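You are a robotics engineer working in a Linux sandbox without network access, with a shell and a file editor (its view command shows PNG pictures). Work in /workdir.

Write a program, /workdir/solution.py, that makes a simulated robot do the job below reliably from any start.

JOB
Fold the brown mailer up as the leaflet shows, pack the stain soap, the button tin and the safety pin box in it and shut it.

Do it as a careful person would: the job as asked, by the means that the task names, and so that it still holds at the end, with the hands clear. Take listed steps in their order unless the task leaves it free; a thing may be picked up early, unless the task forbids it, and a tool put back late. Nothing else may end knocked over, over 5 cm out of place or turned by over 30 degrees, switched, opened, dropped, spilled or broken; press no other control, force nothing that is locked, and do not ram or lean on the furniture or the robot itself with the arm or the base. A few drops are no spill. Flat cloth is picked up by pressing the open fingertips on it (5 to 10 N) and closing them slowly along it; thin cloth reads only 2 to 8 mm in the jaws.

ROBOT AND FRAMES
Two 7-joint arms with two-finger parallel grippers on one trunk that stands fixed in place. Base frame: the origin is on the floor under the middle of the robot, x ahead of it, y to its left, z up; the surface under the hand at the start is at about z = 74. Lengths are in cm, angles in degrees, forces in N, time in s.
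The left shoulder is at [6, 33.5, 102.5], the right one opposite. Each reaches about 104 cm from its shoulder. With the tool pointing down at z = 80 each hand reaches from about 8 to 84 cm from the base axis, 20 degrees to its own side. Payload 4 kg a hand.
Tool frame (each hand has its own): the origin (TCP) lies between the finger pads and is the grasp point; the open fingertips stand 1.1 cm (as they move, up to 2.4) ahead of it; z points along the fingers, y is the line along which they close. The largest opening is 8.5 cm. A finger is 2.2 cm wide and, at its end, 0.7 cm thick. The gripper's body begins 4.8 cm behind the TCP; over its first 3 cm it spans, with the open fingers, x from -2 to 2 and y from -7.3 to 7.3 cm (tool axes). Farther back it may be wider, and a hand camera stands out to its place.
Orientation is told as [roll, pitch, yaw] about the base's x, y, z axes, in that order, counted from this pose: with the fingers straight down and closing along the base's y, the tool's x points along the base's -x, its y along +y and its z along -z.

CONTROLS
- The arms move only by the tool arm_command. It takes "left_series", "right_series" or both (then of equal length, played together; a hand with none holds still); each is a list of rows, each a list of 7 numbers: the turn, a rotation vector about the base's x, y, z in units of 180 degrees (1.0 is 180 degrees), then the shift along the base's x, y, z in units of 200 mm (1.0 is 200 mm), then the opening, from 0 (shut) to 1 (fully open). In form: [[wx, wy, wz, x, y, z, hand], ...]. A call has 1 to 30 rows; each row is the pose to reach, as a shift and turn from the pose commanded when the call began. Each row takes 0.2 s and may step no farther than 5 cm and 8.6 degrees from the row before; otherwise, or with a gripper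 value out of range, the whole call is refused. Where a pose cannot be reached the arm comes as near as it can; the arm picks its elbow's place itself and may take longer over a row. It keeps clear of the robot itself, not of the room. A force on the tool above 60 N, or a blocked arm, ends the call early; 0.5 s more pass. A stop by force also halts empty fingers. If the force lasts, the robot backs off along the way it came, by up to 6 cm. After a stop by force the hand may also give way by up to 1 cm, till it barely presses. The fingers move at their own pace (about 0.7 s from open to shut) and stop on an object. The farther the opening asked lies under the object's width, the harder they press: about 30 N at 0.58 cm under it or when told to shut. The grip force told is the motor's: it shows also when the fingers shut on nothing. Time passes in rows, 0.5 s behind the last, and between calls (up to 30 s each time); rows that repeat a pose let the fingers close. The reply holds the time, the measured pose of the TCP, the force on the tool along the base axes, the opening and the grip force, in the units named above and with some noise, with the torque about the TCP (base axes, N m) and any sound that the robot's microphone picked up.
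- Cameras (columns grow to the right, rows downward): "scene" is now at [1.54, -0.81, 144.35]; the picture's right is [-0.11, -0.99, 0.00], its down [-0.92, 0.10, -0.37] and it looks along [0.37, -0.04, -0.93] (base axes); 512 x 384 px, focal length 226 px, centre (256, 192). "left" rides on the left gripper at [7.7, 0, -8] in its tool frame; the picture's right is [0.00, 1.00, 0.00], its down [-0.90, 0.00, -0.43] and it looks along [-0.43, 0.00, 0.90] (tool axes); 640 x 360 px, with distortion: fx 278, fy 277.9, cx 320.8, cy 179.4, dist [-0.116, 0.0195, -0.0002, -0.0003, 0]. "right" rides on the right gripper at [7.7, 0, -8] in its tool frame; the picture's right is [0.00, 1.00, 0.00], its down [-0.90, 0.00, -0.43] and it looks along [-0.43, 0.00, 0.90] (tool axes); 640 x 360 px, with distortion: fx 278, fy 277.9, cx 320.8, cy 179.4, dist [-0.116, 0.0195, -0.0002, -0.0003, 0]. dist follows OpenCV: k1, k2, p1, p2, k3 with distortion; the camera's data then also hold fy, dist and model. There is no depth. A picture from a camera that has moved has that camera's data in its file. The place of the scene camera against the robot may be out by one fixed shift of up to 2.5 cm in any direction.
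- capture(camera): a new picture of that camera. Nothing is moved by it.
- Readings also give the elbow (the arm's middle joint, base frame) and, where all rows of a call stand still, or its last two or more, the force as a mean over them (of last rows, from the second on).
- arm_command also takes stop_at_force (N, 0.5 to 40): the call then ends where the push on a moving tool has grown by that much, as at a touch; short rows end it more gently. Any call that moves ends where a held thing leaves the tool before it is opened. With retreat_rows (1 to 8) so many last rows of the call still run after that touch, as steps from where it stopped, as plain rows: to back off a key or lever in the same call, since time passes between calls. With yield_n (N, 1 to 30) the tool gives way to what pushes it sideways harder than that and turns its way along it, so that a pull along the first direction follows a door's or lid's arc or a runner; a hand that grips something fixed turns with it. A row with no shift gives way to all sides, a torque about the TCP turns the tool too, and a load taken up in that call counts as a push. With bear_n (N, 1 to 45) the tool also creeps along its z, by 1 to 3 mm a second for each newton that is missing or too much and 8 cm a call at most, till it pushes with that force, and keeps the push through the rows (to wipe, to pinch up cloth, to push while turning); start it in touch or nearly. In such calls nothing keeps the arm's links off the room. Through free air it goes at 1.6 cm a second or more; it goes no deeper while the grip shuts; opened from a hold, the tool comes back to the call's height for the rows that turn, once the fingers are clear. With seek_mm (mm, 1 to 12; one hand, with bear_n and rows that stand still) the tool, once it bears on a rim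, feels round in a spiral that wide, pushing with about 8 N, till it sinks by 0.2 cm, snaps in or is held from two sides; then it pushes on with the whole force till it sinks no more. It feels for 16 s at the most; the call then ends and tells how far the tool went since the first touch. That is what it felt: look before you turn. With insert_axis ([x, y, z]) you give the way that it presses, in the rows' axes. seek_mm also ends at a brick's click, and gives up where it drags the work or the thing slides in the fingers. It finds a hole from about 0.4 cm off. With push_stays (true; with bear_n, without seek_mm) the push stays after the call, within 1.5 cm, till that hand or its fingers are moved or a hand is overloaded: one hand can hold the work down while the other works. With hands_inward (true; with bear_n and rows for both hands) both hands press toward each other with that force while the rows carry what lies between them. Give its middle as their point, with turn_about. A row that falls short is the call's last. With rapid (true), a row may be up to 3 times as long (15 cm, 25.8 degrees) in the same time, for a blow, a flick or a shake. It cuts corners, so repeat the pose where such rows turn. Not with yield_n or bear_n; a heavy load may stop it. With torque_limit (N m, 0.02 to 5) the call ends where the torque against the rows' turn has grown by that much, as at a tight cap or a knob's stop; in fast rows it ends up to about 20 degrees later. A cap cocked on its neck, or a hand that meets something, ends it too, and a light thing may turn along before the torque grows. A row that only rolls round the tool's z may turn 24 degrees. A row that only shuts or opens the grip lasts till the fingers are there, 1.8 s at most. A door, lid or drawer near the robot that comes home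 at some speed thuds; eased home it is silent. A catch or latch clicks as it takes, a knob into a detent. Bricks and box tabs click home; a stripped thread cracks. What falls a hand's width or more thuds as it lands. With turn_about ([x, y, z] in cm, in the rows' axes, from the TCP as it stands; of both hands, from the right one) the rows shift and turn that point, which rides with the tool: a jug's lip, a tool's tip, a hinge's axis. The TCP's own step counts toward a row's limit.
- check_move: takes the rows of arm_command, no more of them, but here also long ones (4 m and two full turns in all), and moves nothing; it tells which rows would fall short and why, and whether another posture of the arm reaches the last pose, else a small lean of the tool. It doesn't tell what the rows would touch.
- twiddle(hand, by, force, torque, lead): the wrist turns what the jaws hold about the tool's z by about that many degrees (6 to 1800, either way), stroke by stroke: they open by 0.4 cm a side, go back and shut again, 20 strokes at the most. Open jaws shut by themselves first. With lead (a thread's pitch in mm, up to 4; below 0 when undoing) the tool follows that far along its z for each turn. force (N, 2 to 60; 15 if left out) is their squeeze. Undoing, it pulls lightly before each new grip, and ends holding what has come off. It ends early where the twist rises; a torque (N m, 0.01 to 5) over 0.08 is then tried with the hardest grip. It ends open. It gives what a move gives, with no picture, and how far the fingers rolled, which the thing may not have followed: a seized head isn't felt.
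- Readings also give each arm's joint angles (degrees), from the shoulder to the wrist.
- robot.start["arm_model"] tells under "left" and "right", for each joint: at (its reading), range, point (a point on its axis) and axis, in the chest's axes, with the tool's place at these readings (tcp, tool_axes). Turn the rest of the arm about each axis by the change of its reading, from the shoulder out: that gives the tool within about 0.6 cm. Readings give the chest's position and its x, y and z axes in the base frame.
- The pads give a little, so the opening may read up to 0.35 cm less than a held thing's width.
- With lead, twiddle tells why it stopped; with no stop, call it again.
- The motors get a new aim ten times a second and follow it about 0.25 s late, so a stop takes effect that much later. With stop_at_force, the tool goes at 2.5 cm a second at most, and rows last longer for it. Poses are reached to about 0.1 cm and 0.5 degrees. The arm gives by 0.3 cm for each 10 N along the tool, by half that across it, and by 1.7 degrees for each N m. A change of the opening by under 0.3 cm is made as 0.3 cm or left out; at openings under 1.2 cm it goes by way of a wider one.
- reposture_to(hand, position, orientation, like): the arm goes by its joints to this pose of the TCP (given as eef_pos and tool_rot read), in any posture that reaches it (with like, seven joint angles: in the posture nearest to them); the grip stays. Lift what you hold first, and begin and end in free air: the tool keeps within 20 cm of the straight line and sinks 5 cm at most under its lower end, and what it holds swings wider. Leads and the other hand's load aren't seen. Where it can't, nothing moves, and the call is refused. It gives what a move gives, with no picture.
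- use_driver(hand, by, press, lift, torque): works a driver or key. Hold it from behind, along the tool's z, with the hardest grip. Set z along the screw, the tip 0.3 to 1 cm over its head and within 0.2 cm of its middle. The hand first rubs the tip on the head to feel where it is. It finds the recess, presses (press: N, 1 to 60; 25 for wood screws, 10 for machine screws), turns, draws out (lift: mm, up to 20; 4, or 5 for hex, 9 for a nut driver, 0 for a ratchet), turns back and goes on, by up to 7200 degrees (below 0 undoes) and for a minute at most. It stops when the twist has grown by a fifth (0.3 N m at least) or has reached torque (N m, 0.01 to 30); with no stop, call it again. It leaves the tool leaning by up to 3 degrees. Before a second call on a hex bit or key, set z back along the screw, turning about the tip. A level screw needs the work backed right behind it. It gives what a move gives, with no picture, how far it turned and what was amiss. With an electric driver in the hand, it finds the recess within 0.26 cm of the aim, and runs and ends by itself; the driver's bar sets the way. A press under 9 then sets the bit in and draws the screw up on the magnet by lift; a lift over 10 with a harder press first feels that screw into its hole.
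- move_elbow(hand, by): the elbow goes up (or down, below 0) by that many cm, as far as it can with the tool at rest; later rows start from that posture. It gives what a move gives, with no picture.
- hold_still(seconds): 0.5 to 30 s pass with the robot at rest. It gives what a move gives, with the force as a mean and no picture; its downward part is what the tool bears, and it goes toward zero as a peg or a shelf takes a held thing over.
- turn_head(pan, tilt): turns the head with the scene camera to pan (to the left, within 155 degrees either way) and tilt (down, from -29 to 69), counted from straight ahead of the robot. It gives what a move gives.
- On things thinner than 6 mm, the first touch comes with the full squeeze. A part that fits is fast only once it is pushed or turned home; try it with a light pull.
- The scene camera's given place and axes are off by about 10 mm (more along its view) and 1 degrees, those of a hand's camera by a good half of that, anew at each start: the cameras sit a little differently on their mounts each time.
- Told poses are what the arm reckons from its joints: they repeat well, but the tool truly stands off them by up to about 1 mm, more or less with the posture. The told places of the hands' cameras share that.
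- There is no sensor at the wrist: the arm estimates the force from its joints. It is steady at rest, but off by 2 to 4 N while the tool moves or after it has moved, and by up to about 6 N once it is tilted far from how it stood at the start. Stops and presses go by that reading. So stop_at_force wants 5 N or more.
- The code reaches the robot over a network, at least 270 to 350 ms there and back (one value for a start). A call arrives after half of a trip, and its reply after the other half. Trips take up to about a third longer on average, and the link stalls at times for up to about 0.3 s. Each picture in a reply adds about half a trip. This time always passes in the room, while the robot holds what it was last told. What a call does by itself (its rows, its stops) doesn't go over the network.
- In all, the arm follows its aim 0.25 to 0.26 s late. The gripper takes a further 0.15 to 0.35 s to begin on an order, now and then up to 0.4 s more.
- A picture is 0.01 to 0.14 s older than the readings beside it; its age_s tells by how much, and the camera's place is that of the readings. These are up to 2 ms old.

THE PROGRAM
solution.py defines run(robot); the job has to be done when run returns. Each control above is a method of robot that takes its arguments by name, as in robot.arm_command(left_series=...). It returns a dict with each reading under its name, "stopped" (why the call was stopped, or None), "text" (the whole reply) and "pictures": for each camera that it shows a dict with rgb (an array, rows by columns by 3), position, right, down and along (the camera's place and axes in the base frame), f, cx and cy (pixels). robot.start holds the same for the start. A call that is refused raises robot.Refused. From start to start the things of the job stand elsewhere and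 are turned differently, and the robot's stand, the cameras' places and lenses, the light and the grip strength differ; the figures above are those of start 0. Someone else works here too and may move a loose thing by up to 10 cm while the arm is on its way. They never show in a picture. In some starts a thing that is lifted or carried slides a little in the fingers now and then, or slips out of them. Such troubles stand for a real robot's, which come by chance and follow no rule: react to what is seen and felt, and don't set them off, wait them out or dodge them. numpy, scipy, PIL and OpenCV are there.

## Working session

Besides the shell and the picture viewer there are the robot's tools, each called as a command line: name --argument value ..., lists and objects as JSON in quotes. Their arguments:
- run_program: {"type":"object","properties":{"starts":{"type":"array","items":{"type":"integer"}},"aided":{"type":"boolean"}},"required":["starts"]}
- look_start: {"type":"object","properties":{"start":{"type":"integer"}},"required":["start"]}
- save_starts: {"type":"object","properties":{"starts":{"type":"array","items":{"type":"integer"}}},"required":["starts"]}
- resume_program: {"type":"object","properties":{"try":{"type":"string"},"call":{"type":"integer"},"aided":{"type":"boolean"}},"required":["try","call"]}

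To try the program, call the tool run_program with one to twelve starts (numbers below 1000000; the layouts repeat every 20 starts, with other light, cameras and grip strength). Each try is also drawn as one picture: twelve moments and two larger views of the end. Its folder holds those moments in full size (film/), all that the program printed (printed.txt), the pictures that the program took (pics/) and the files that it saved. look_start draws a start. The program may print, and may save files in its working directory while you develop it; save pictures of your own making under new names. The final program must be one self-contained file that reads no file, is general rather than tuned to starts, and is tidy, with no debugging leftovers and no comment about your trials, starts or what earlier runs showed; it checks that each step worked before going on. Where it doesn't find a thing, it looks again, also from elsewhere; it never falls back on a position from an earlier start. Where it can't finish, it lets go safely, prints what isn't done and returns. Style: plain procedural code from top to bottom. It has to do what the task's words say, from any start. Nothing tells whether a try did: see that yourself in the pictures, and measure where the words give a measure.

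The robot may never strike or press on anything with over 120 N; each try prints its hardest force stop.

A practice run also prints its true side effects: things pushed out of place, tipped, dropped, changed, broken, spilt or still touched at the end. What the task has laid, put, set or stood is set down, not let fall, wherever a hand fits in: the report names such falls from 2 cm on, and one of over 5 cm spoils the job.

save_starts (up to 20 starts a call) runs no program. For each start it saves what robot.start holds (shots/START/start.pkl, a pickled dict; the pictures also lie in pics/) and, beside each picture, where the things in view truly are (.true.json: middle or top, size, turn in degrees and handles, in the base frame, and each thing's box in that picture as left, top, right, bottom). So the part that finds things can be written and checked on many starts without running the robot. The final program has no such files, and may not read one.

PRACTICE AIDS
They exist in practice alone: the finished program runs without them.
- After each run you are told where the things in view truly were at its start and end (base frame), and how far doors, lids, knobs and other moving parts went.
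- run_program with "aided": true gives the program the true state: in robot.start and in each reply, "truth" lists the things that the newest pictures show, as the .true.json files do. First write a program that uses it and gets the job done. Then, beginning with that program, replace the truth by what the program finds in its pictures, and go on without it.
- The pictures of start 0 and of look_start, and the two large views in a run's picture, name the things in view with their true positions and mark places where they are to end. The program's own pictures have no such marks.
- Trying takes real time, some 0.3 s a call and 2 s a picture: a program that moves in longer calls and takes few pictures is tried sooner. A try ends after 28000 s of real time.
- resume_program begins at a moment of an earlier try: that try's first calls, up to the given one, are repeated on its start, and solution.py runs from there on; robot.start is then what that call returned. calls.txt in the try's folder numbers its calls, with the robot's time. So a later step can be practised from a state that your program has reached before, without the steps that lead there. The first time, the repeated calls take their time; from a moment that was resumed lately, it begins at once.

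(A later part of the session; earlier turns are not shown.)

```bash
cd /workdir && wc -l src/*.py && cat src/a_base.py
```

```text
  340 src/a_base.py
  315 src/b_see.py
  438 src/c_fold.py
  353 src/d_pack.py
   74 src/e_run.py
 1520 total
"""Folds a flat mailer blank, packs three small goods into it and shuts it.

Places on the mailer are given in its own frame: u runs from the front wall toward the lid, v to the
left and z up from the table. Lengths are in cm and angles in degrees. A pose of a hand is a list
[position, rotation, opening]; None keeps what the hand has.
"""
import re

import cv2
import numpy as np
from scipy.optimize import least_squares
from scipy.spatial.transform import Rotation

LEFT, RIGHT = 1, -1
NAME = {LEFT: 'left', RIGHT: 'right'}
TABLE = 74.0
CARD = 0.3
STROKE = 8.5
PAD_WIDE, PAD_THICK = 1.05, 0.65
DOWN = np.diag([-1.0, 1.0, -1.0])
JOINT_RANGE = np.array([(-175, -20, -175, 2, -175, 0, -175), (175, 126, 175, 145, 175, 117, 175)], float)

now = {}     # the robot, its last reply, the commanded poses and what is known of the table
model = {}   # the mailer's place, its fold angles and the corrections to the cameras' mounts


class Stuck(Exception):
    """A step cannot go on as it stands."""


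# ---------------------------------------------------------------- geometry

def vec(*values):
    return np.array(values, float)


def unit(v):
    return np.asarray(v, float) / np.linalg.norm(v)


def sin(angle):
    return np.sin(np.radians(angle))


def cos(angle):
    return np.cos(np.radians(angle))


def turn(axis, angle):
    return cv2.Rodrigues(unit(axis) * np.radians(angle))[0]


def through(keys, steps):
    """Points on the straight lines from each key to the next."""
    return [point for a, b in zip(keys, keys[1:]) for point in np.linspace(a, b, steps + 1)[1:]]


def compose(tilt_x, tilt_y, yaw):
    return Rotation.from_rotvec([tilt_x, tilt_y, 0], degrees=True).as_matrix() @ turn([0, 0, 1], yaw) @ DOWN


def decompose(rotation, side):
    """The inverse of compose, with the yaw in the range that this arm's last joint covers."""
    axis = np.cross(rotation[:, 2], [0, 0, 1])
    length = np.linalg.norm(axis)
    tilt = axis / max(length, 1e-9) * np.arctan2(length, -rotation[2, 2])
    flat = Rotation.from_rotvec(-tilt).as_matrix() @ rotation @ DOWN
    lowest = 130 * side - 180
    yaw = (np.degrees(np.arctan2(flat[1, 0], flat[0, 0])) - lowest) % 360 + lowest
    return vec(*np.degrees(tilt[:2]), yaw)


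def box_axes():
    return turn([0, 0, 1], model['yaw'])


def box_origin():
    return vec(model['x'], model['y'], TABLE)


def lean(to_u, to_v, yaw):
    """A tool whose wrist leans toward u and v; at yaw 0 its camera is on the front wall's side."""
    return box_axes() @ compose(-to_v, to_u, yaw)


def aim(to_wrist, to_camera):
    z = -unit(to_wrist)
    x = unit(to_camera - z * np.dot(to_camera, z))
    return box_axes() @ np.column_stack([x, np.cross(z, x), z])


def finger_length(opening):
    """How far the fingertips stand ahead of the tool's origin."""
    return np.interp(opening, [0, .2, .35, .5, .65, .8, 1], [2.37, 2.36, 2.29, 2.15, 1.95, 1.68, 1.1])


def at(u, v, z, rotation, opening=0, offset=(0, 0, 0)):
    """The pose that puts the fingertips' middle, moved by offset in tool axes, on a place of the mailer."""
    point = box_origin() + box_axes() @ vec(u, v, z)
    return [point - rotation @ (vec(0, 0, finger_length(opening)) + offset), rotation, opening]


def against(point, normal, rotation, opening=0):
    """The pose that puts the fingertips' leading corner on a face with this normal."""
    lead = np.clip(-8 * rotation.T @ box_axes() @ normal, -1, 1)
    corner = vec(PAD_WIDE * lead[0], (PAD_THICK + opening * STROKE / 2) * lead[1], 0)
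    return at(*point, rotation, opening, corner)


def upon(u, v, z, rotation, opening=0):
    """The pose that puts the fingertips' lower edge at the height z."""
    return at(u, v, z, rotation, opening, vec(PAD_WIDE * np.clip(-8 * rotation[2, 0], -1, 1), 0, 0))


# ---------------------------------------------------------------- the blank

def both_sides(half):
    return half + [(u, -v) for u, v in reversed(half)]


def blank_panels():
    """For each panel: the panel it hangs on, a point and the axis of its crease, and its flat outline."""
    ear = [(5.95, 8.95), (5.95, 14.2), (10.2, 14.2), (11.5, 11.7), (11.7, 8.95)]
    wing = [(12.1, 8.2), (12.9, 10.2), (14, 11.8), (15.3, 13), (16.7, 13.6), (20.4, 13.6), (22.3, 8.2)]
    outer = [(-5.85, 9.3), (-5.85, 15.65), (5.85, 15.65), (5.85, 9.3)]
    top = [(-5.45, 15.65), (-5.45, 16.3), (5.45, 16.3), (5.45, 15.65)]
    inner = [(5.4, 16.3), (5.2, 22.45), (4, 22.45), (4, 22.8), (2, 22.8), (2, 22.45)]
    inner += [(-u, v) for u, v in reversed(inner)]
    tuck = [(22.9, 7.75), (26.6, 7.75), (28, 7.15), (28.6, 5.75)]
    panels = {'floor': (None, None, None, both_sides([(-5.65, 9.3), (5.65, 9.3)])),
              'front': ('floor', (-5.65, 0), (0, 1, 0), both_sides([(-11.9, 8.9), (-5.65, 8.9)])),
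              'back': ('floor', (5.65, 0), (0, -1, 0), both_sides([(5.65, 8.9), (11.95, 8.9)])),
              'lid': ('back', (11.95, 0), (0, -1, 0), both_sides([(11.95, 8.2), (22.9, 8.2)])),
              'tuck': ('lid', (22.9, 0), (0, -1, 0), both_sides(tuck))}
    for side in NAME:
        for name, parent, crease, outline in (('front ear', 'front', 8.95, [(-u, v) for u, v in ear]),
                                              ('back ear', 'back', 8.95, ear),
                                              ('wing', 'lid', 8.2, wing),
                                              ('outer', 'floor', 9.3, outer),
                                              ('top', ('outer', side), 15.65, top),
                                              ('inner', ('top', side), 16.3, inner)):
            panels[name, side] = (parent, (0, side * crease), (side, 0, 0), [(u, side * v) for u, v in outline])
    return panels


PANELS = blank_panels()


def panel_frames(folds):
    frames = {'floor': (np.eye(3), np.zeros(3))}
    for name, (parent, crease, axis, _) in PANELS.items():
        if parent:
            rotation, pivot = turn(axis, folds.get(name, 0)), vec(*crease, CARD / 2)
            base, shift = frames[parent]
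            frames[name] = base @ rotation, base @ (pivot - rotation @ pivot) + shift
    return frames


def outside(name, folds, u, v, gap=0):
    """Where the blank's underside point (u, v) gets to with these folds, and the normal there."""
    rotation, shift = panel_frames(folds)[name]
    return rotation @ vec(u, v, -gap) + shift, -rotation[:, 2]


# ---------------------------------------------------------------- moving the arms

def reading(side, name):
    return np.array(now['reply'][f'{NAME[side]}_{name}'], float)


def measured(side):
    rotation = Rotation.from_euler('xyz', reading(side, 'tool_rot'), degrees=True).as_matrix() @ DOWN
    return reading(side, 'eef_pos'), rotation


def fingertip(side):
    position, rotation = measured(side)
    return box_axes().T @ (position + rotation[:, 2] * finger_length(now[side][2]) - box_origin())


def turn_between(start, end, side):
    change = decompose(end, side) - decompose(start, side)
    if abs(change[2]) > 335:
        change[2] -= 360 * np.sign(change[2])
    return change


def blend(start, end, share, side):
    angles = decompose(start[1], side) + turn_between(start[1], end[1], side) * share
    return [start[0] + (end[0] - start[0]) * share, compose(*angles), end[2]]


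def rows_between(start, end, speed, side):
    change = turn_between(start[1], end[1], side)
    angle = np.linalg.norm(change[:2]) + abs(change[2])
    return max(1, int(np.ceil(max(np.linalg.norm(end[0] - start[0]) / speed, angle / 8.2) - 1e-6)))


def plan_rows(paths, speed):
    """Cuts the hands' paths into rows that the robot takes, pose by pose and in step with each other."""
    rows = {side: [now[side]] for side in paths}
    for index in range(max(map(len, paths.values()))):
        legs = {}
        for side, path in paths.items():
            start, goal = rows[side][-1], path[min(index, len(path) - 1)]
            legs[side] = start, [old if new is None else new for old, new in zip(start, goal)]
        count = max(rows_between(*legs[side], speed, side) for side in paths)
        for side in paths:
            rows[side] += [blend(*legs[side], (k + 1) / count, side) for k in range(count)]
    return {side: rows[side][1:] for side in paths}


def move(paths, speed=4.0, loaded=False, **options):
    """Runs one path for each hand named, at speed cm a row at most."""
    rows = plan_rows(paths, speed)
    while any(rows.values()):
        series = {}
        for side in rows:
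            position, rotation, _ = now[side]
            series[NAME[side] + '_series'] = [
                [*(Rotation.from_matrix(r @ rotation.T).as_rotvec() / np.pi).tolist(),
                 *((p - position) / 20).tolist(), float(np.clip(o, 0, 1))] for p, r, o in rows[side][:30]]
        reply = now['reply'] = now['robot'].arm_command(**series, **options)
        short = re.search(r'\(row \d+: [^;]*; short by ([\d.]+) cm and ([\d.]+) degrees\)', reply['text'])
        stop = reply['stopped'] or (short[0] if short else '')
        for side in rows:
            last = rows[side][:30][-1]
            now[side] = [*measured(side), last[2]] if stop else last
        nearly = short and stop == short[0] and float(short[1]) < 1.5 and float(short[2]) < 6
        if not stop:
            rows = {side: rest[30:] for side, rest in rows.items()}
        elif nearly or 'left the tool' in stop and not loaded:
            done = int(re.search(r'row (\d+)', stop)[1]) - (not nearly)
            rows = plan_rows({side: rest[done:] or [now[side]] for side, rest in rows.items()}, 4.9)
        elif 'as much as was asked' in stop:
            return
        else:
            raise Stuck(stop)


def go(side, path, **options):
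    move({side: path}, **options)


def grip(side, width):
    """Sets the fingers and returns the width that they come to."""
    go(side, [[None, None, width / STROKE]] * 5)
    return float(reading(side, 'gripper_width'))


def wait(seconds):
    now['reply'] = now['robot'].hold_still(seconds=seconds)


def drawn_back(pose, distance):
    return [pose[0] - pose[1][:, 2] * distance, pose[1], pose[2]]


def raised(pose, height):
    return [pose[0] + vec(0, 0, height), pose[1], pose[2]]


def arm_places(side, angles):
    """The tool's position and rotation for these joint angles, and a point on each joint and its axis."""
    arm = now['robot'].start['arm_model'][NAME[side]]
    rotation, shift, points, lines = np.eye(3), vec(*now['reply']['chest position']), [], []
    for axis, point, change in zip(arm['axis'], np.array(arm['point']), angles - arm['at']):
        points.append(rotation @ point + shift)
        lines.append(rotation @ axis)
        step = turn(axis, change)
        rotation, shift = rotation @ step, rotation @ (point - step @ point) + shift
    return rotation @ arm['tcp'] + shift, rotation @ np.transpose(arm['tool_axes']), np.array(points), np.array(lines)


def follow(side, angles, pose):
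    """The joint angles that reach a pose nearby with the least motion from these."""
    for _ in range(3):
        tool, axes, points, lines = arm_places(side, angles)
        error = np.r_[pose[0] - tool, 30 * cv2.Rodrigues(pose[1] @ axes.T)[0][:, 0]]
        slopes = np.hstack([np.cross(lines, tool - points), 30 * lines])
        angles = angles + np.degrees(slopes @ np.linalg.solve(slopes.T @ slopes + np.eye(6), error))
    return angles


def swing_elbow(side, swivel):
    """Turns the elbow to stand swivel degrees outward of straight up, the tool staying where it is."""
    position, rotation, _ = now[side]

    def misfit(angles):
        tool, axes, points, _ = arm_places(side, angles)
        line, elbow = unit(points[5] - points[1]), points[3] - points[1]
        up = unit(vec(0, 0, 1) - line * line[2])
        outward = np.degrees(np.arctan2(side * elbow @ np.cross(up, line), elbow @ up))
        return np.r_[tool - position, 20 * (axes - rotation).ravel(), .1 * (outward - swivel)]

    angles = reading(side, 'joint angles')
    if abs(misfit(angles)[-1]) > .5 or angles[5] < 0:
        guesses = np.clip(angles, *JOINT_RANGE), vec(0, 30, 0, 100, 0, 55, -90), vec(0, 30, 0, 100, 0, 55, 90)
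        fits = (least_squares(misfit, guess, bounds=JOINT_RANGE, x_scale=50, ftol=1e-4) for guess in guesses)
        like = next((found.x for found in fits if found.cost < .05), angles)
        orientation = Rotation.from_matrix(rotation @ DOWN).as_euler('xyz', degrees=True)
        try:
            now['reply'] = now['robot'].reposture_to(hand=NAME[side], position=position.tolist(),
                                                     orientation=orientation.tolist(), like=like.tolist())
        except now['robot'].Refused:
            now['reply'] = now['robot'].move_elbow(hand=NAME[side], by=20)


def rest_pose(side, yaw=230):
    """Beside the mailer and above it; at the usual yaw the camera looks across it."""
    return at(max(0, 39 - model['x']), 22 * side, 21, lean(0, 0, yaw * side), 1)


def rest(*sides):
    move({side: [rest_pose(side)] for side in sides})


def ready(left, right):
    """Gives each hand, where it rests, the yaw and the elbow's swivel that the next step needs."""
    wanted = {LEFT: left, RIGHT: right}
    move({side: [rest_pose(side, yaw * side)] for side, (yaw, _) in wanted.items()})
    for side, (_, swivel) in wanted.items():
        swing_elbow(side, swivel)


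def press(side, u, v, rotation, opening, force, height=14):
    """Holds the mailer down with the fingertips."""
    go(side, [upon(u, v, height, rotation, opening), upon(u, v, 1.3, rotation, opening)])
    wanted, z = reading(side, 'wrist_force')[2] + force, CARD - .7
    for _ in range(4):
        go(side, [upon(u, v, z, rotation, opening)] * 2, speed=.5)
        lacking = wanted - reading(side, 'wrist_force')[2]
        if lacking < 4:
            return
        z -= min(.55, lacking / 25)


def lift_off(side, height=18):
    go(side, [raised(now[side], height)])
    rest(side)
```

```bash
cd /workdir && cat src/b_see.py
```

```text
# ---------------------------------------------------------------- seeing

VIEW_SIZE = (800, 450)


def outline_samples(outline):
    """Points along a panel's outline, and the outline's direction at each."""
    corners = np.array(outline, float)
    points, directions = [], []
    for a, b in zip(corners, np.roll(corners, -1, axis=0)):
        count = int(round(np.linalg.norm(b - a) / .7))
        points += [vec(*(a + (b - a) * (k + .5) / count), 0) for k in range(count)]
        directions += [vec(*unit(b - a), 0)] * count
    return np.array(points), np.array(directions)


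SAMPLES = {name: outline_samples(panel[3]) for name, panel in PANELS.items()}


def prepare(picture, side):
    """A view without lens distortion or colour cast; its tone is 1 on card, -1 on the table, 0 if dark."""
    lens = np.array([[picture['f'], 0, picture['cx'] - .5], [0, picture['fy'], picture['cy'] - .5], [0, 0, 1]])
    pinhole = np.array([[picture['f'], 0, VIEW_SIZE[0] / 2], [0, picture['f'], VIEW_SIZE[1] / 2], [0, 0, 1]])
    maps = cv2.initUndistortRectifyMap(lens, np.array(picture['dist']), None, pinhole, VIEW_SIZE, cv2.CV_32FC1)
    rgb = cv2.GaussianBlur(cv2.remap(picture['rgb'].astype(np.float32), *maps, cv2.INTER_LINEAR), (0, 0), .8) + 1
    tint = np.log(rgb / rgb[..., 1:2])
    lit = rgb.max(axis=2) > 50
    if ('cast', side) not in now:
        table = lit & (tint[..., 0] < -.07) & (rgb[..., 1] > 80)
        if table.sum() > 10000:
            now['cast', side] = np.median(tint[table], axis=0) - vec(-.165, 0, -.03)
    tint = (tint - now.get(('cast', side), 0)).astype(np.float32)
    return {'side': side, 'f': picture['f'], 'eye': np.array(picture['position']), 'tint': tint, 'rgb': rgb,
            'axes': np.column_stack([picture['right'], picture['down'], picture['along']]),
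            'tone': np.clip(tint[..., 0] / .1, -1, 1) * lit}


def take_view(side):
    return prepare(now['robot'].capture(camera=NAME[side])['pictures'][NAME[side]], side)


def camera(view, state):
    """The camera's place, axes and focal length, with the corrections to its mount."""
    mount = vec(*(state['mount', view['side'], k] for k in range(7)))
    axes = view['axes'] @ cv2.Rodrigues(np.radians(mount[3:6]))[0]
    return view['eye'] + view['axes'] @ mount[:3], axes, view['f'] * (1 + mount[6] / 100)


def project(view, state, points):
    eye, axes, focal = camera(view, state)
    local = (points - eye) @ axes
    return local[..., :2] / np.maximum(local[..., 2:], 1) * focal + np.array(VIEW_SIZE) / 2


def sample(image, pixels):
    grid = pixels.astype(np.float32).reshape(-1, pixels.shape[-2], 2)
    return cv2.remap(image, grid, None, cv2.INTER_LINEAR).reshape(pixels.shape[:-1])


def world_frames(state):
    axes, origin = turn([0, 0, 1], state['yaw']), vec(state['x'], state['y'], TABLE)
    return {name: (axes @ rotation, axes @ shift + origin) for name, (rotation, shift) in panel_frames(state).items()}


def outline_points(state):
    """All outline samples in the base frame: on the underside, on the top side, and a step further along."""
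    parts = []
    for name, (rotation, shift) in world_frames(state).items():
        points, directions = SAMPLES[name]
        parts.append(np.stack([points, points + vec(0, 0, CARD), points + .1 * directions]) @ rotation.T + shift)
    return np.concatenate(parts, axis=1)


def silhouette(view, state):
    mask = np.zeros(VIEW_SIZE[::-1], np.uint8)
    for name, (rotation, shift) in world_frames(state).items():
        for z in (0, CARD):
            corners = np.array([(u, v, z) for u, v in PANELS[name][3]]) @ rotation.T + shift
            cv2.fillPoly(mask, [np.round(project(view, state, corners) * 8).astype(np.int32)], 1, shift=3)
    return mask


def match_outline(view, state, window):
    """Pairs the model's silhouette with card-to-table edges up to window pixels from it.

    Returns the paired samples with their normals and aims, and the number of samples that the
    picture contradicts.
    """
    under, over, along = project(view, state, outline_points(state))
    normal = (along - under)[:, ::-1] * (1, -1)
    normal /= np.linalg.norm(normal, axis=1, keepdims=True) + 1e-9
    mask = silhouette(view, state).astype(np.float32)
    middle = (under + over) / 2
    ahead, behind = sample(mask, middle + 3.5 * normal), sample(mask, middle - 3.5 * normal)
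    normal *= np.sign(behind - ahead)[:, None]
    face = (((over - under) * normal).sum(axis=1) > 0).astype(int)
    pixels = np.where(face[:, None], over, under)
    steps = np.arange(-window - 3, window + 4)
    profile = sample(view['tone'], pixels[:, None] + steps[:, None] * normal[:, None])
    drop = profile[:, :-6] - profile[:, 6:]
    best = np.argmax(drop - .3 * abs(steps[3:-3]) / window, axis=1)
    on_rim = abs(behind - ahead) > .9
    paired = np.flatnonzero(on_rim & (drop[np.arange(len(best)), best] > 1.4))
    crossing = profile[paired[:, None], best[paired, None] + np.arange(7)]
    card = (crossing - crossing[:, -1:]) / (crossing[:, :1] - crossing[:, -1:])
    distance = steps[best[paired]] + card.sum(axis=1) - .5
    aims = (pixels[paired] * normal[paired]).sum(axis=1) + distance
    wrong = on_rim & ((profile[:, 0] < -.6) | (profile[:, window + 3:].min(axis=1) > .6))
    return (face[paired], paired), normal[paired], aims, wrong.sum()


def fit(views, spread):
    """Refines the entries of the model named in spread, which tells how far each may be off.

    Returns the new model and the share of its visible outline that the views bear out.
    """
    names = list(spread)
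    prior, width = vec(*(model[name] for name in names)), vec(*spread.values())
    values = prior.copy()

    def misfit(trial, matches):
        state = {**model, **dict(zip(names, trial))}
        points = outline_points(state)
        return np.concatenate([(project(view, state, points[index]) * normal).sum(axis=1) - aims
                               for view, (index, normal, aims, _) in zip(views, matches)])

    for window in (18, 12, 8, 5, 3, 3):
        matches = [match_outline(view, {**model, **dict(zip(names, values))}, window) for view in views]
        errors = misfit(values, matches)
        slopes = np.column_stack([(misfit(values + step, matches) - errors) / .01 for step in .01 * np.eye(len(names))])
        change = np.zeros(len(names))
        for _ in range(4):
            weighted = slopes.T * .3 / (1 + ((errors + slopes @ change) / (window / 4)) ** 2)
            change = -np.linalg.solve(weighted @ slopes + np.diag(width ** -2),
                                      weighted @ errors + (values - prior) / width ** 2)
        values += change
    good, bad = (abs(errors) < 2.5).sum(), sum(match[3] for match in matches)
    return {**model, **dict(zip(names, values))}, good / (good + bad + 8)


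def search_place(views, distance, angle):
    """Tries the mailer at all places within this distance and turn, and keeps the one most on card."""
    points = []
    for name, (rotation, shift) in panel_frames(model).items():
        rim = SAMPLES[name][0]
        points += list((.85 * rim[::4] + .15 * rim.mean(axis=0)) @ rotation.T + shift)
    steps = np.arange(-distance, distance + .1, 1.3)
    places = box_origin() + np.array([(x, y, 0) for x in steps for y in steps])
    scores = {}
    for yaw in model['yaw'] + np.arange(-angle, angle + .1, 4):
        cloud = places[:, None] + np.array(points) @ turn([0, 0, 1], yaw).T
        score = sum(sample(view['tone'], project(view, model, cloud)).sum(axis=1) for view in views)
        scores[(*places[score.argmax(), :2], yaw)] = score.max()
    model.update(zip(('x', 'y', 'yaw'), max(scores, key=scores.get)))


def search_folds(views, names):
    """Tries each of these creases at all angles, and keeps the one whose silhouette covers the card best."""
    gains = [np.where(view['tone'] == 0, 0, view['tone'] - .3).astype(np.float32) for view in views]

    def score(name, angle):
        state = {**model, name: angle}
        covered = sum(cv2.sumElems(gain * silhouette(view, state))[0] for view, gain in zip(views, gains))
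        return covered - 3 * abs(angle - model[name])

    for name in names * min(len(names), 2):
        model[name] = max(range(-6, 100, 6), key=lambda angle: score(name, angle))


def locate(views):
    """Updates the mailer's place and folds from these views. The creases in work may stand at any angle."""
    believed, unsure = dict(model), list(now['creases'])
    spread = {'x': 2, 'y': 2, 'yaw': 5, **{name: 5 for name in PANELS if believed[name] or name in unsure}}
    best, most = believed, 0
    for search in (False, True):
        model.update(believed)
        if search:
            search_place(views, 14, 32)
        for _ in range(2):
            search_folds(views, unsure)
            state, share = fit(views, spread)
            model.update(state)
            if share > most:
                best, most = state, share
            if share > .93:
                break
        if most > .88:
            break
    model.update(best if most > .75 else believed)
    return most > .75


def look():
    """Finds the mailer from the rest poses, or else from further out."""
    if locate([take_view(LEFT), take_view(RIGHT)]):
        return
    for u, v, yaw in ((-8, 19, 180), (-4, 20, 90)):
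        move({side: [at(u, v * side, 27, lean(0, 0, yaw * side), 1)] for side in NAME})
        found = locate([take_view(LEFT), take_view(RIGHT)])
        rest(LEFT, RIGHT)
        if found:
            return
    raise Stuck('the mailer is not to be seen')


# ---------------------------------------------------------------- the first survey

MAP_X, MAP_Y = np.arange(5, 95, .5), np.arange(-70, 90, .5)


def park_pose(side):
    return [vec(42, 13 + 33 * side, TABLE + 24), compose(0, 0, 180 * side), 1]


def unwind():
    """Parks the hands, each rolling the way that takes its last joint away from the end of its range."""
    paths = {}
    for side in NAME:
        way = side * np.sign(reading(side, 'joint angles')[6])
        positions = np.linspace(now[side][0], park_pose(side)[0], 13)
        paths[side] = [[position, compose(0, 0, 15 * k * way), 1] for k, position in enumerate(positions)]
    move(paths)
    for side in NAME:
        swing_elbow(side, 5)


def find_blank(views):
    """Finds the flat blank anywhere in front of the robot."""
    mounts = {('mount', side, k): .5 for side in NAME for k in range(6)}
    for shift in (0, 15, 2):
        model.update(x=40, y=15, yaw=0)
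        if shift:
            move({side: [[vec(46, shift + 22 * side, TABLE + 27), compose(0, 0, 180), 1]] for side in NAME})
            views = [take_view(LEFT), take_view(RIGHT)]
        search_place(views, 26, 60)
        state, share = fit(views, {'x': 3, 'y': 3, 'yaw': 5, **mounts})
        if share > .75:
            model.update(state)
            return
    raise Stuck('the mailer is not to be seen')


def calibrate():
    """Looks at the blank from all round, to learn how the cameras sit on the hands. Returns the views."""
    views = []
    for side in NAME:
        move({hand: [park_pose(hand)] for hand in NAME})
        for x, y, z, to_x, to_y, yaw in ((-3, 0, 24, 0, 0, 15), (3, 0, 14, 0, 15, 90),
                                         (10, 2, 23, -8, 0, 180), (2, 8, 17, 0, 12, 255)):
            position = vec(38 + x, np.clip(model['y'], 10, 16 + 4 * side) + y * side, TABLE + z)
            go(side, [[position, compose(-to_y * side, to_x, yaw * side), 1]])
            views.append(take_view(side))
    mounts = {('mount', side, k): .7 if k < 6 else .3 for side in NAME for k in range(7)}
    state, _ = fit(views, {'x': 3, 'y': 3, 'yaw': 5, **mounts})
    model.update(state)
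    if min(fit([view], {'x': .01})[1] for view in views) < .75:
        return None
    return views


def map_table(views):
    """Notes the table's front edge and how far each place on it is from the things that stand there."""
    grid = np.stack([*np.meshgrid(MAP_X, MAP_Y, indexing='ij'), np.full((len(MAP_X), len(MAP_Y)), TABLE)], axis=2)
    table, card = np.zeros(grid.shape[:2], bool), np.zeros(grid.shape[:2], np.uint8)
    for view in views:
        table |= sample(view['tone'], project(view, model, grid)) < -.8
    table = cv2.morphologyEx(table.astype(np.uint8), cv2.MORPH_OPEN, np.ones((3, 3)))
    now['edge'] = MAP_X[np.argmax(table.sum(axis=1) > 30)] - .25
    for name, (rotation, shift) in world_frames(model).items():
        corners = np.array([(u, v, 0) for u, v in PANELS[name][3]]) @ rotation.T + shift
        cv2.fillPoly(card, [np.round(map_cells(corners)).astype(np.int32)], 1)
    free = cv2.morphologyEx(table | card, cv2.MORPH_CLOSE, np.ones((5, 5)))
    free[MAP_X < now['edge'] + 1] = 1
    now['room'] = (cv2.distanceTransform(free, cv2.DIST_L2, 5) - cv2.distanceTransform(1 - free, cv2.DIST_L2, 5)) / 2


def map_cells(points):
    return (points[..., 1::-1] - (MAP_Y[0], MAP_X[0])) * 2


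def survey():
    views = [prepare(now['robot'].start['pictures'][NAME[side]], side) for side in NAME]
    unwind()
    for _ in range(3):
        model.update({('mount', side, k): 0 for side in NAME for k in range(7)})
        find_blank(views)
        views = calibrate()
        move({side: [park_pose(side)] for side in NAME})
        if views:
            map_table(views)
            rest(LEFT, RIGHT)
            return
        views = [take_view(LEFT), take_view(RIGHT)]
    raise Stuck('the cameras do not agree on where the mailer is')


def best_place(x, beside):
    """The y that leaves most room for the mailer, squared up at x, and for hands at the v's beside it."""
    shape = outline_points({**model, 'x': x, 'y': 0, 'yaw': 0})[0]
    shape = np.vstack([shape[shape[:, 2] < TABLE + 8], [(x, v, TABLE) for v in beside]])
    options = np.arange(-10, 45, .5)
    room = sample(now['room'], map_cells(shape + options[:, None, None] * vec(0, 1, 0))).min(axis=1)
    return options[np.argmax(np.minimum(room, 2.5) - .02 * abs(options - 10))]


def best_way(start, goal):
    """Places from start to goal that keep the mailer clearest of the other things on the table."""
    def clearance(way):
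        shapes = [outline_points({**model, 'x': x, 'y': y, 'yaw': yaw})[0] for x, y, yaw in way]
        return sum(min(2, sample(now['room'], map_cells(shape[None, shape[:, 2] < TABLE + 8])).min()) for shape in shapes)

    shares = (.5, .5, .5), (1, .5, 0), (1, 0, 0), (1, 1, 0), (0, 1, 0), (0, 0, 1), (0, 1, 1)
    return max((through([start, start + (goal - start) * share, goal], 6) for share in shares), key=clearance)
```

```bash
cd /workdir && cat src/c_fold.py
```

```text
# ---------------------------------------------------------------- folding

def slide(x, beside):
    """Drags the mailer by both flat side flaps until it lies square at x."""
    goal = vec(x, best_place(x, beside), 0)

    def fingers(z):
        return {side: upon(0, 13.5 * side, z, lean(8, 14 * side, 90 * side)) for side in NAME}

    for _ in range(5):
        start = vec(model['x'], model['y'], model['yaw'])
        if np.all(abs(goal - start) < (1, 1.3, 4)):
            return
        lag = .15 * (goal - start) + np.clip(goal - start, (-.3, -.3, -2), (.3, .3, 2))
        way = best_way(start, goal) + [goal + lag]
        ready((90, 5), (-90, 20))
        move({side: [fingers(16)[side], fingers(1.3)[side]] for side in NAME})
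        move({side: [fingers(-.45)[side]] for side in NAME}, speed=.5)
        paths = {side: [] for side in NAME}
        for place in way:
            model.update(zip(('x', 'y', 'yaw'), place))
            for side in NAME:
                paths[side].append(fingers(-.45)[side])
        move(paths, speed=.9)
        move({side: [fingers(1.3)[side]] for side in NAME}, speed=.6)
        move({side: [fingers(16)[side]] for side in NAME})
        rest(LEFT, RIGHT)
        model.update(zip(('x', 'y', 'yaw'), goal))
        look()
    raise Stuck('the blank does not slide into place')


def slide_near():
    """Near the table's edge there is room for a hand behind the lid."""
    slide(max(now['edge'] + 10.5, 31), (0,))


def working_x():
    return min(43, now['edge'] + 20)


def slide_back():
    """Further back there is room for the hands in front of the mailer and beside it."""
    slide(working_x(), (-25.5, 36))


def feel_edge(side, rotation, crease, outward, radius):
    """Feels for the table and for a flat flap's free edge with the side of the shut fingers.

    Returns a function for poses on the edge's arc about the crease: at an angle, pressed in by bite,
    and with the fingertips drop below the edge.
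    """
    def beside(distance, z):
        return at(*(crease + outward * (distance + PAD_WIDE)), z, rotation)

    go(side, [beside(radius + .9, 14), beside(radius + .9, 1)])
    go(side, [beside(radius + .9, -.25)] * 3, speed=.4)
    floor = fingertip(side)[2] - .04
    if floor > .2:
        raise Stuck('the fingers came down on something')
    go(side, [beside(radius + .9, floor)])
    for depth in (.35, .65, .95, 1.25):
        go(side, [beside(radius - depth, floor)] * 3, speed=.4)
        edge = (fingertip(side)[:2] - crease) @ outward - PAD_WIDE
        if edge - (radius - depth) > .25:
            return lambda angle, bite, drop=0: beside(edge - radius + (radius - bite) * cos(angle),
                                                      floor + max(0, (radius - bite) * sin(angle) - drop))
    raise Stuck('the edge of the card is not felt')


def first_lift(side, arc, keys):
    """Raises a flat flap by friction on its edge, first a little and then far enough to leave a gap under it."""
    go(side, [arc(0, .3)] * 2 + [arc(angle, .3) for angle in (*range(1, 12), 11)]
       + [arc(9, .15), arc(6, 0), arc(3, -.5), arc(2, -1), arc(0, -1)])
    go(side, [arc(0, -.3)] + [arc(*keys[0])] * 3 + [arc(*key) for key in through(keys, 9)])
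    go(side, [arc(20, .3), arc(10, 0), arc(6, -.8), arc(0, -.8)], speed=1)


def hold_behind_front():
    """Holds the floor down with the right hand leaning out of the way of the back wall and of the left arm."""
    press(RIGHT, -1.8, -1.5, lean(-22, -14, 32), .5, 26, 10)


def start_lid():
    """Lifts the tuck's edge off the table and pushes the lid over by it, which starts the back wall's crease."""
    now['creases'] = 'back', 'lid'
    slide_near()
    upright, v = lean(0, 0, 0), 0
    ready((60, 10), (-60, 30))
    go(LEFT, [at(24, 4, 20, lean(0, 0, 30))])
    if model['back'] + model['lid'] < 5:
        press(RIGHT, 6.5, -4, lean(5, -15, -60), .6, 22)
        arc = feel_edge(LEFT, upright, vec(11.95, -4), vec(1, 0), 16.65)
        first_lift(LEFT, arc, [(0, .3), (10, .33), (19, .36), (29, .4)])
        go(RIGHT, [raised(now[RIGHT], 10)])
    hold_behind_front()

    def pushing(back):
        folds = {'back': back, 'lid': np.interp(back, [0, 12, 36, 64], [9, 19, 28, 60]), 'tuck': 2 + .05 * back}
        tilt = np.interp(back, [0, 15, 36, 64], [0, 3, 15, 5])
        below = np.interp(sum(folds.values()) + tilt, [80, 100], [2.2, 0])
        point = outside('tuck', folds, 26.4 + below, v, -.05)[0]
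        return at(*point, lean(tilt, 0, 0), 0, vec(np.interp(back, [10, 24], [.8, 1.15]), 0, -below))

    go(LEFT, [at(31, v, max(fingertip(LEFT)[2], .1), upright), at(31, v, .1, upright)])
    go(LEFT, [at(29.5, v, .1, upright)], speed=.5)
    go(LEFT, [pushing(back) for back in range(0, 65, 2)] + [pushing(back) for back in range(60, 35, -4)]
       + [at(21, v, 17, upright), at(24, v, 21, upright), at(18, 10, 24, lean(0, 0, 60))])
    rest(LEFT)
    lift_off(RIGHT, 12)
    model.update(back=32, lid=18, tuck=1)
    look()
    return model['back'] > 15 and model['back'] + model['lid'] > 40


def way_under_lid():
    return [at(u, v, z, lean(tilt, 0, 180)) for u, v, z, tilt in
            ((12, 16, 26, 0), (28.5, 0, 25, 0), (28.5, 0, 1, 0), (25, 0, 1, 12), (22, 0, 1, 20), (18, 0, 1.2, 28),
             (14, 0, 1.6, 35))]


def start_front():
    """Holds the front wall flat and lifts the rest of the blank, which starts the front wall's crease."""
    def lifting(angle):
        pivot, rotation = vec(-5.65, 0, 0), turn([0, -1, 0], angle)
        point, normal = outside('back', {'back': 35}, 8.2, 0)
        return against(pivot + rotation @ (point - pivot), rotation @ normal, lean(37, 0, 180))

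    now['creases'] = 'front', 'back', 'lid'
    slide_near()
    ready((180, 5), (-90, 20))
    press(RIGHT, -6.9, 0, lean(0, -8, -90), 0, 28)
    way_in = way_under_lid()
    go(LEFT, way_in[:3])
    go(LEFT, way_in[3:] + [lifting(angle) for angle in (*range(3, 49, 3), 48)], speed=1)
    go(LEFT, [lifting(angle) for angle in range(44, 11, -8)] + way_in[::-1])
    rest(LEFT)
    go(RIGHT, [raised(now[RIGHT], 4)], speed=.5)
    lift_off(RIGHT, 12)
    model['front'] = 22
    look()
    return model['front'] > 12


def fold_back():
    def pushing(back):
        rotation = lean(np.interp(back, [60, 140], [37, 25]), 0, 180)
        return against(*outside('back', {'back': back}, 10.75, 0), rotation)

    now['creases'] = 'back', 'lid'
    slide_near()
    ready((180, 5), (0, 15))
    hold_behind_front()
    way_in = way_under_lid()
    go(LEFT, way_in[:3])
    go(LEFT, way_in[3:], speed=1)
    go(LEFT, [pushing(back) for back in (*range(40, 147, 5), 147)])
    wait(20)
    go(LEFT, [pushing(back) for back in range(140, 55, -10)] + way_in[::-1])
    rest(LEFT)
    lift_off(RIGHT, 12)
    model.update(back=70, lid=-12)
    look()
    return model['back'] > 57


def fold_front():
    v = -2

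    def tool(angle):
        return lean(np.interp(angle, [45, 110], [0, -25]), 0, 0)

    def pushing(angle):
        if angle > 80:
            return against(*outside('front', {'front': angle}, -10.45, v), tool(angle))
        point = outside('front', {'front': angle}, -11.9 + np.interp(angle, [30, 60], [.5, 0]), v)[0]
        return at(*point - vec(0, 0, np.clip(point[2] - .25, 0, 1.4)), tool(angle), 0, vec(-PAD_WIDE, 0, 0))

    now['creases'] = 'front',
    slide_back()
    ready((270, 10), (0, 20))
    press(LEFT, 1.7, 2.5, lean(3, 22, 270), 0, 30)
    go(RIGHT, [at(-13.8, -17, 18, tool(0)), at(-13.8, v, 12, tool(0)), at(-13.8, v, .25, tool(0))])
    go(RIGHT, [pushing(angle) for angle in (*range(12, 60, 3), *range(60, 141, 5), 140)], speed=1)
    wait(8)
    go(RIGHT, [pushing(angle) for angle in range(130, 59, -10)] + [at(-12, v, 12, tool(0)), at(-11, -17, 18, tool(0))])
    rest(RIGHT)
    lift_off(LEFT)
    model['front'] = 72
    look()
    return model['front'] > 55


def fold_ears(side):
    names = now['creases'] = ('front ear', side), ('back ear', side)
    slide_back()
    ready(*(((125, -5), (-270, 15)) if side == LEFT else ((270, 10), (-125, 15))))
    press(-side, 0, 0, lean(0, -12 * side, -270 * side), .75, 30, 16)
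    for end, name in zip((-1, 1), names):
        if model[name] > 40:
            continue
        rotation = lean(-5 * end, 45 * side, 125 * side)

        def pushing(angle, gap=0):
            return against(*outside(name, {'front': 68, 'back': 68, name: angle}, 7.8 * end, 12.7 * side, gap), rotation)

        go(side, [at(10.5 * end, 20 * side, 10, rotation), at(10.5 * end, 18 * side, 3, rotation), pushing(0, 3)]
           + [pushing(angle) for angle in range(0, 146, 5)])
        wait(8)
        go(side, [pushing(angle) for angle in range(135, 69, -20)]
           + [at(3 * end, 17 * side, 4, rotation), at(3 * end, 20 * side, 10, rotation)])
        model[name] = 85
    rest(side)
    lift_off(-side)
    look()
    return min(model[name] for name in names) > 40


def flap_point(side, outer, top, inner, u, distance):
    """The underside of a side flap, distance from the inner wall's crease."""
    folds = {('outer', side): outer, ('top', side): top, ('inner', side): inner}
    return outside(('inner', side), folds, u, (16.3 + distance) * side)


def raise_side(side):
    """Lifts a side flap by its edge, which creases its top, and then pushes its outer wall up from below."""
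    upright, slanted = lean(0, 0, 90 * side), lean(0, 48 * side, 90 * side)
    names = ('outer', side), ('top', side), ('inner', side)

    def spot(outer, roll, distance):
        return flap_point(side, outer, roll - min(15, roll / 2), min(15, roll / 2), 0, distance)

    def on_edge(outer, roll):
        point = spot(outer, roll, 6.15)[0]
        point -= .3 * unit(point - vec(0, 9.3 * side, 0))
        return at(0, point[1] + PAD_WIDE * side, max(.15, point[2] - .8), upright)

    def on_face(outer, roll, distance=2):
        return against(*spot(outer, roll, distance), slanted)

    now['creases'] = names[:2]
    if side == RIGHT and model['outer', side] < 8:
        slide_back()
    if side == LEFT:
        ready((90, -4), (0, 15))
        press(RIGHT, -.5, -2.5, lean(0, -10, 0), .3, 22, 18)
    else:
        ready((270, 10), (-90, 10))
        press(LEFT, 0, 5.5, lean(0, 10, 270), .7, 26, 16)
    if sum(model[name] for name in names) < 25:
        arc = feel_edge(side, upright, vec(0, 9.3 * side), vec(0, side), 13.15)
        first_lift(side, arc, [(0, .28), (10, .3), (19, .42), (28, .72)])
        go(side, [on_edge(0, 8)] * 2 + [on_edge(*key) for key in through([(0, 8), (10, 20), (15, 32), (12, 55), (6, 92)], 5)]
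           + [on_edge(2, 70), on_edge(0, 50), at(0, 23.5 * side, 4, upright)])
    else:
        go(side, [at(0, 24 * side, 14, upright), at(0, 24 * side, 4, upright)])
    go(side, [upon(0, v * side, z, lean(0, tilt * side, 90 * side)) for v, z, tilt in
              ((22.8, .6, 15), (21.2, .15, 32), (19.3, .15, 45), (18, .15, 48))], speed=1.5)
    go(side, [on_face(*key) for key in through([(3, 42, 2.2), (25, 50, 2), (55, 55, 2), (88, 60, 2)], 6)]
       + [on_face(70, 55), on_face(55, 48), on_face(35, 40), at(0, 22 * side, 10, slanted), at(0, 22 * side, 19, upright)])
    rest(side)
    lift_off(-side)
    model.update(zip(names, (42, 40, 5)))
    look()
    return model[names[0]] > 25 and model[names[1]] + model[names[2]] > 15


def on_ears(side, angle, height):
    """The fingertips on the slanted corners of both ears, for front and back walls that stand at this angle."""
    u = 5.65 + 5.2 * cos(angle) - 3.9 * sin(angle)
    z = .15 + 5.2 * sin(angle) + 3.9 * cos(angle) + height
    v = np.interp(angle, [66, 80], [9.3, 9.0]) * side
    return at(0, v, z, lean(0, 0, 270 * side), 2 * (u - PAD_THICK) / STROKE)


def squeeze_ears(side, angles):
    """Pulls the front and back walls upright by pressing their ears down."""
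    for angle in angles:
        go(side, [on_ears(side, angle, -.3)] * 4, speed=.4)


WALL_U = {LEFT: -.5, RIGHT: 0}


def wall_tool(side, roll=0):
    """The tool's turn for pinching a side wall, its camera clear of the lid."""
    upright = compose(0, -15, 180) if side == LEFT else compose(0, 0, 0)
    return box_axes() @ turn([1, 0, 0], -side * roll) @ upright


def on_wall(side, z, width, roll=0):
    """The fingers on either side of a side wall, the outer one where the upright wall belongs."""
    return at(WALL_U[side], (9.45 - max(width, .9) / 2) * side, z, wall_tool(side, roll), width / STROKE)


def inner_finger(side, point, roll, width, offset=0):
    """The pose that puts the pad of the finger nearer the middle of the box offset short of this point."""
    position, rotation, opening = at(*point, wall_tool(side, roll), width / STROKE)
    across = rotation[:, 1] * np.sign(rotation[:, 1] @ box_axes()[:, 1] * side)
    return [position + across * (width / 2 + offset), rotation, opening]


def push_side(side, keys):
    """Pushes a raised side flap on with one fingertip."""
    go(side, [inner_finger(side, flap_point(side, outer, fold / 2, fold / 2, WALL_U[side], 4)[0], roll, 7, offset)
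              for outer, fold, roll, offset in keys], speed=1)


def roll_inner(side):
    """Rolls the inner wall over the ears and pinches it to the outer wall. Returns the double wall's thickness."""
    def clasping(outer, fold, height):
        inside = flap_point(side, outer, fold / 2, fold / 2, WALL_U[side], 4.5)[0]
        span = outside(('outer', side), {('outer', side): outer}, WALL_U[side], (9.3 + height) * side)[0] - inside
        return inner_finger(side, inside, np.degrees(np.arctan2(-span[2], span[1] * side)), np.linalg.norm(span))

    push_side(side, [(58, 90, 32, .3), (65, 100, 30, 0)])
    for key in ((75, 108, 3.4), (86, 115, 3), (90, 128, 2.5), (90, 140, 2.2), (90, 160, 2)):
        go(side, [clasping(*key)] * 3, speed=1)
        if reading(side, 'wrist_force')[2] > 16:
            raise Stuck('the inner wall jams')
    for z, width in ((1.1, 3.2), (1.1, 2.4), (1.25, 1.6), (1.4, .85), (1.4, 0)):
        go(side, [on_wall(side, z, width)] * 4)
    for _ in range(3):
        if reading(side, 'gripper_width') < 1.05:
            break
        go(side, [on_wall(side, 1.4, 0, roll) for roll in (6, -6, 6, 0, 0)])
    thickness = float(reading(side, 'gripper_width'))
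    go(side, [on_wall(side, 1.4, 3)] * 5)
    return thickness


def seat_wall(side):
    """Presses on a double wall's top, which clicks its tabs into the floor's slots."""
    def above(z):
        return at(-1.5, 8.9 * side, z, lean(0, 0, 270 if side == LEFT else -90))

    go(side, [on_wall(side, 9, 3), above(9)] + [above(8)] * 3)
    go(side, [above(5.75)] * 3, speed=.4)
    go(side, [above(9), at(-3, 14 * side, 20, now[side][1])])


def roll_side(side):
    now['creases'] = ('outer', side), ('top', side), ('inner', side)
    if side == RIGHT:
        ready((270, 10), (0, 40))
        go(LEFT, [on_ears(LEFT, 66, 10), on_ears(LEFT, 66, 1), on_ears(LEFT, 66, 1)])
        squeeze_ears(LEFT, (66, 72, 78))
    else:
        ready((180, -25), (0, 15))
        go(RIGHT, [at(-2, -20, 18, lean(0, 0, 0), .35), on_wall(RIGHT, 10, 3), on_wall(RIGHT, 2, 3)] + [on_wall(RIGHT, 2, 0)] * 5)
        go(LEFT, [at(-2, 22, 22, lean(-10, 15, 180), .8)])
    go(side, [inner_finger(side, vec(WALL_U[side], v * side, z), 45, 7, .65) for v, z in ((21, 17), (19, 9))])
    push_side(side, [(45, 55, 45, .65), (52, 75, 38, .65)])
    if side == RIGHT:
        squeeze_ears(LEFT, (84, 90, 95, 89.5))
    thickness = roll_inner(side)
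    go(-side, [[now[-side][0] + vec(0, 0, 1), None, .35]] * 4)
    lift_off(-side, 12)
    seat_wall(side)
    rest(side)
    model.update({'front': 88, 'back': 88, ('outer', side): 89, ('top', side): 88, ('inner', side): 92,
                  ('front ear', side): 90, ('back ear', side): 90})
    now['creases'] = ('outer', side),
    look()
    return thickness < 1.2 and model['outer', side] > 80


def hold_front(side):
    """Pinches the front wall."""
    rotation = lean(0, 8 * side, 270 * side)
    go(side, [at(-5.75, 4 * side, 13, rotation, .3), at(-5.75, 4 * side, 3.2, rotation, .3)])
    if not .03 < grip(side, 0) < .6:
        raise Stuck('the front wall is not in the fingers')


def release_front(side):
    grip(side, 2.5)
    go(side, [drawn_back(now[side], 12)])
    rest(side)


def bring_tray():
    """Slides the folded tray, by its front wall, to where both hands reach it well."""
    goal = vec(working_x(), best_place(working_x(), (-14, 30)), 0)
    if np.any(abs(goal - vec(model['x'], model['y'], model['yaw'])) > (2.5, 2.5, 5)):
        ready((270, 10), (-240, 10))
        hold_front(LEFT)
        model.update(zip(('x', 'y', 'yaw'), goal))
        go(LEFT, [at(-5.75, 4, 3.2, lean(0, 8, 270))], speed=1)
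        release_front(LEFT)
        look()
    return True


def bend_tuck():
    """Pinches the tuck from the side and rolls it over."""
    def pinching(angle, opening, out=0):
        rotation, shift = panel_frames({**model, 'tuck': angle})['tuck']
        return at(*(rotation @ vec(26.5, -5.6 - out, CARD / 2) + shift), aim([0, -1, 0], -rotation[:, 0]), opening)

    now['creases'] = 'tuck',
    start = max(model['tuck'], 0)
    ready((270, 10), (0, 10))
    hold_front(LEFT)
    go(RIGHT, [pinching(start, .4, 16)])
    go(RIGHT, [pinching(start, .4, 10), pinching(start, .4)])
    grip(RIGHT, 0)
    go(RIGHT, [pinching(angle, 0) for angle in (*np.linspace(start, 142, 28), 142, *np.linspace(142, 72, 10))])
    go(RIGHT, [pinching(72, .25)] * 4 + [pinching(72, .25, 12), at(0, -22, 22, lean(0, 0, 0), .4)])
    rest(RIGHT)
    release_front(LEFT)
    model['tuck'] = 72
    look()
    return model['tuck'] > 50


def bend_wing(side):
    name, rotation = ('wing', side), lean(-5, 48 * side, 125 * side)

    def pushing(angle, gap=0):
        folds = {**model, 'lid': model['lid'] + np.interp(angle, [0, 25, 90, 147], [0, 12, 1, -8]), name: angle}
        return against(*outside(name, folds, 15.25, 11.6 * side, gap), rotation)

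    now['creases'] = name,
    ready(*(((125, -5), (-270, 15)) if side == LEFT else ((270, 10), (-125, -5))))
    hold_front(-side)
    u = outside('lid', model, 15.25, 0)[0][0] + 3.5
    go(side, [at(u, 23 * side, 19, rotation), at(u, 21 * side, 17, rotation), at(u, 17 * side, 11, rotation), pushing(0, 2)]
       + [pushing(angle) for angle in (*range(0, 148, 7), 147)])
    wait(8)
    go(side, [pushing(angle) for angle in range(140, 59, -20)] + [at(2, 17 * side, 11, rotation), at(2, 21 * side, 17, rotation)])
    rest(side)
    release_front(-side)
    model[name] = 82
    look()
    return model[name] > 66
```

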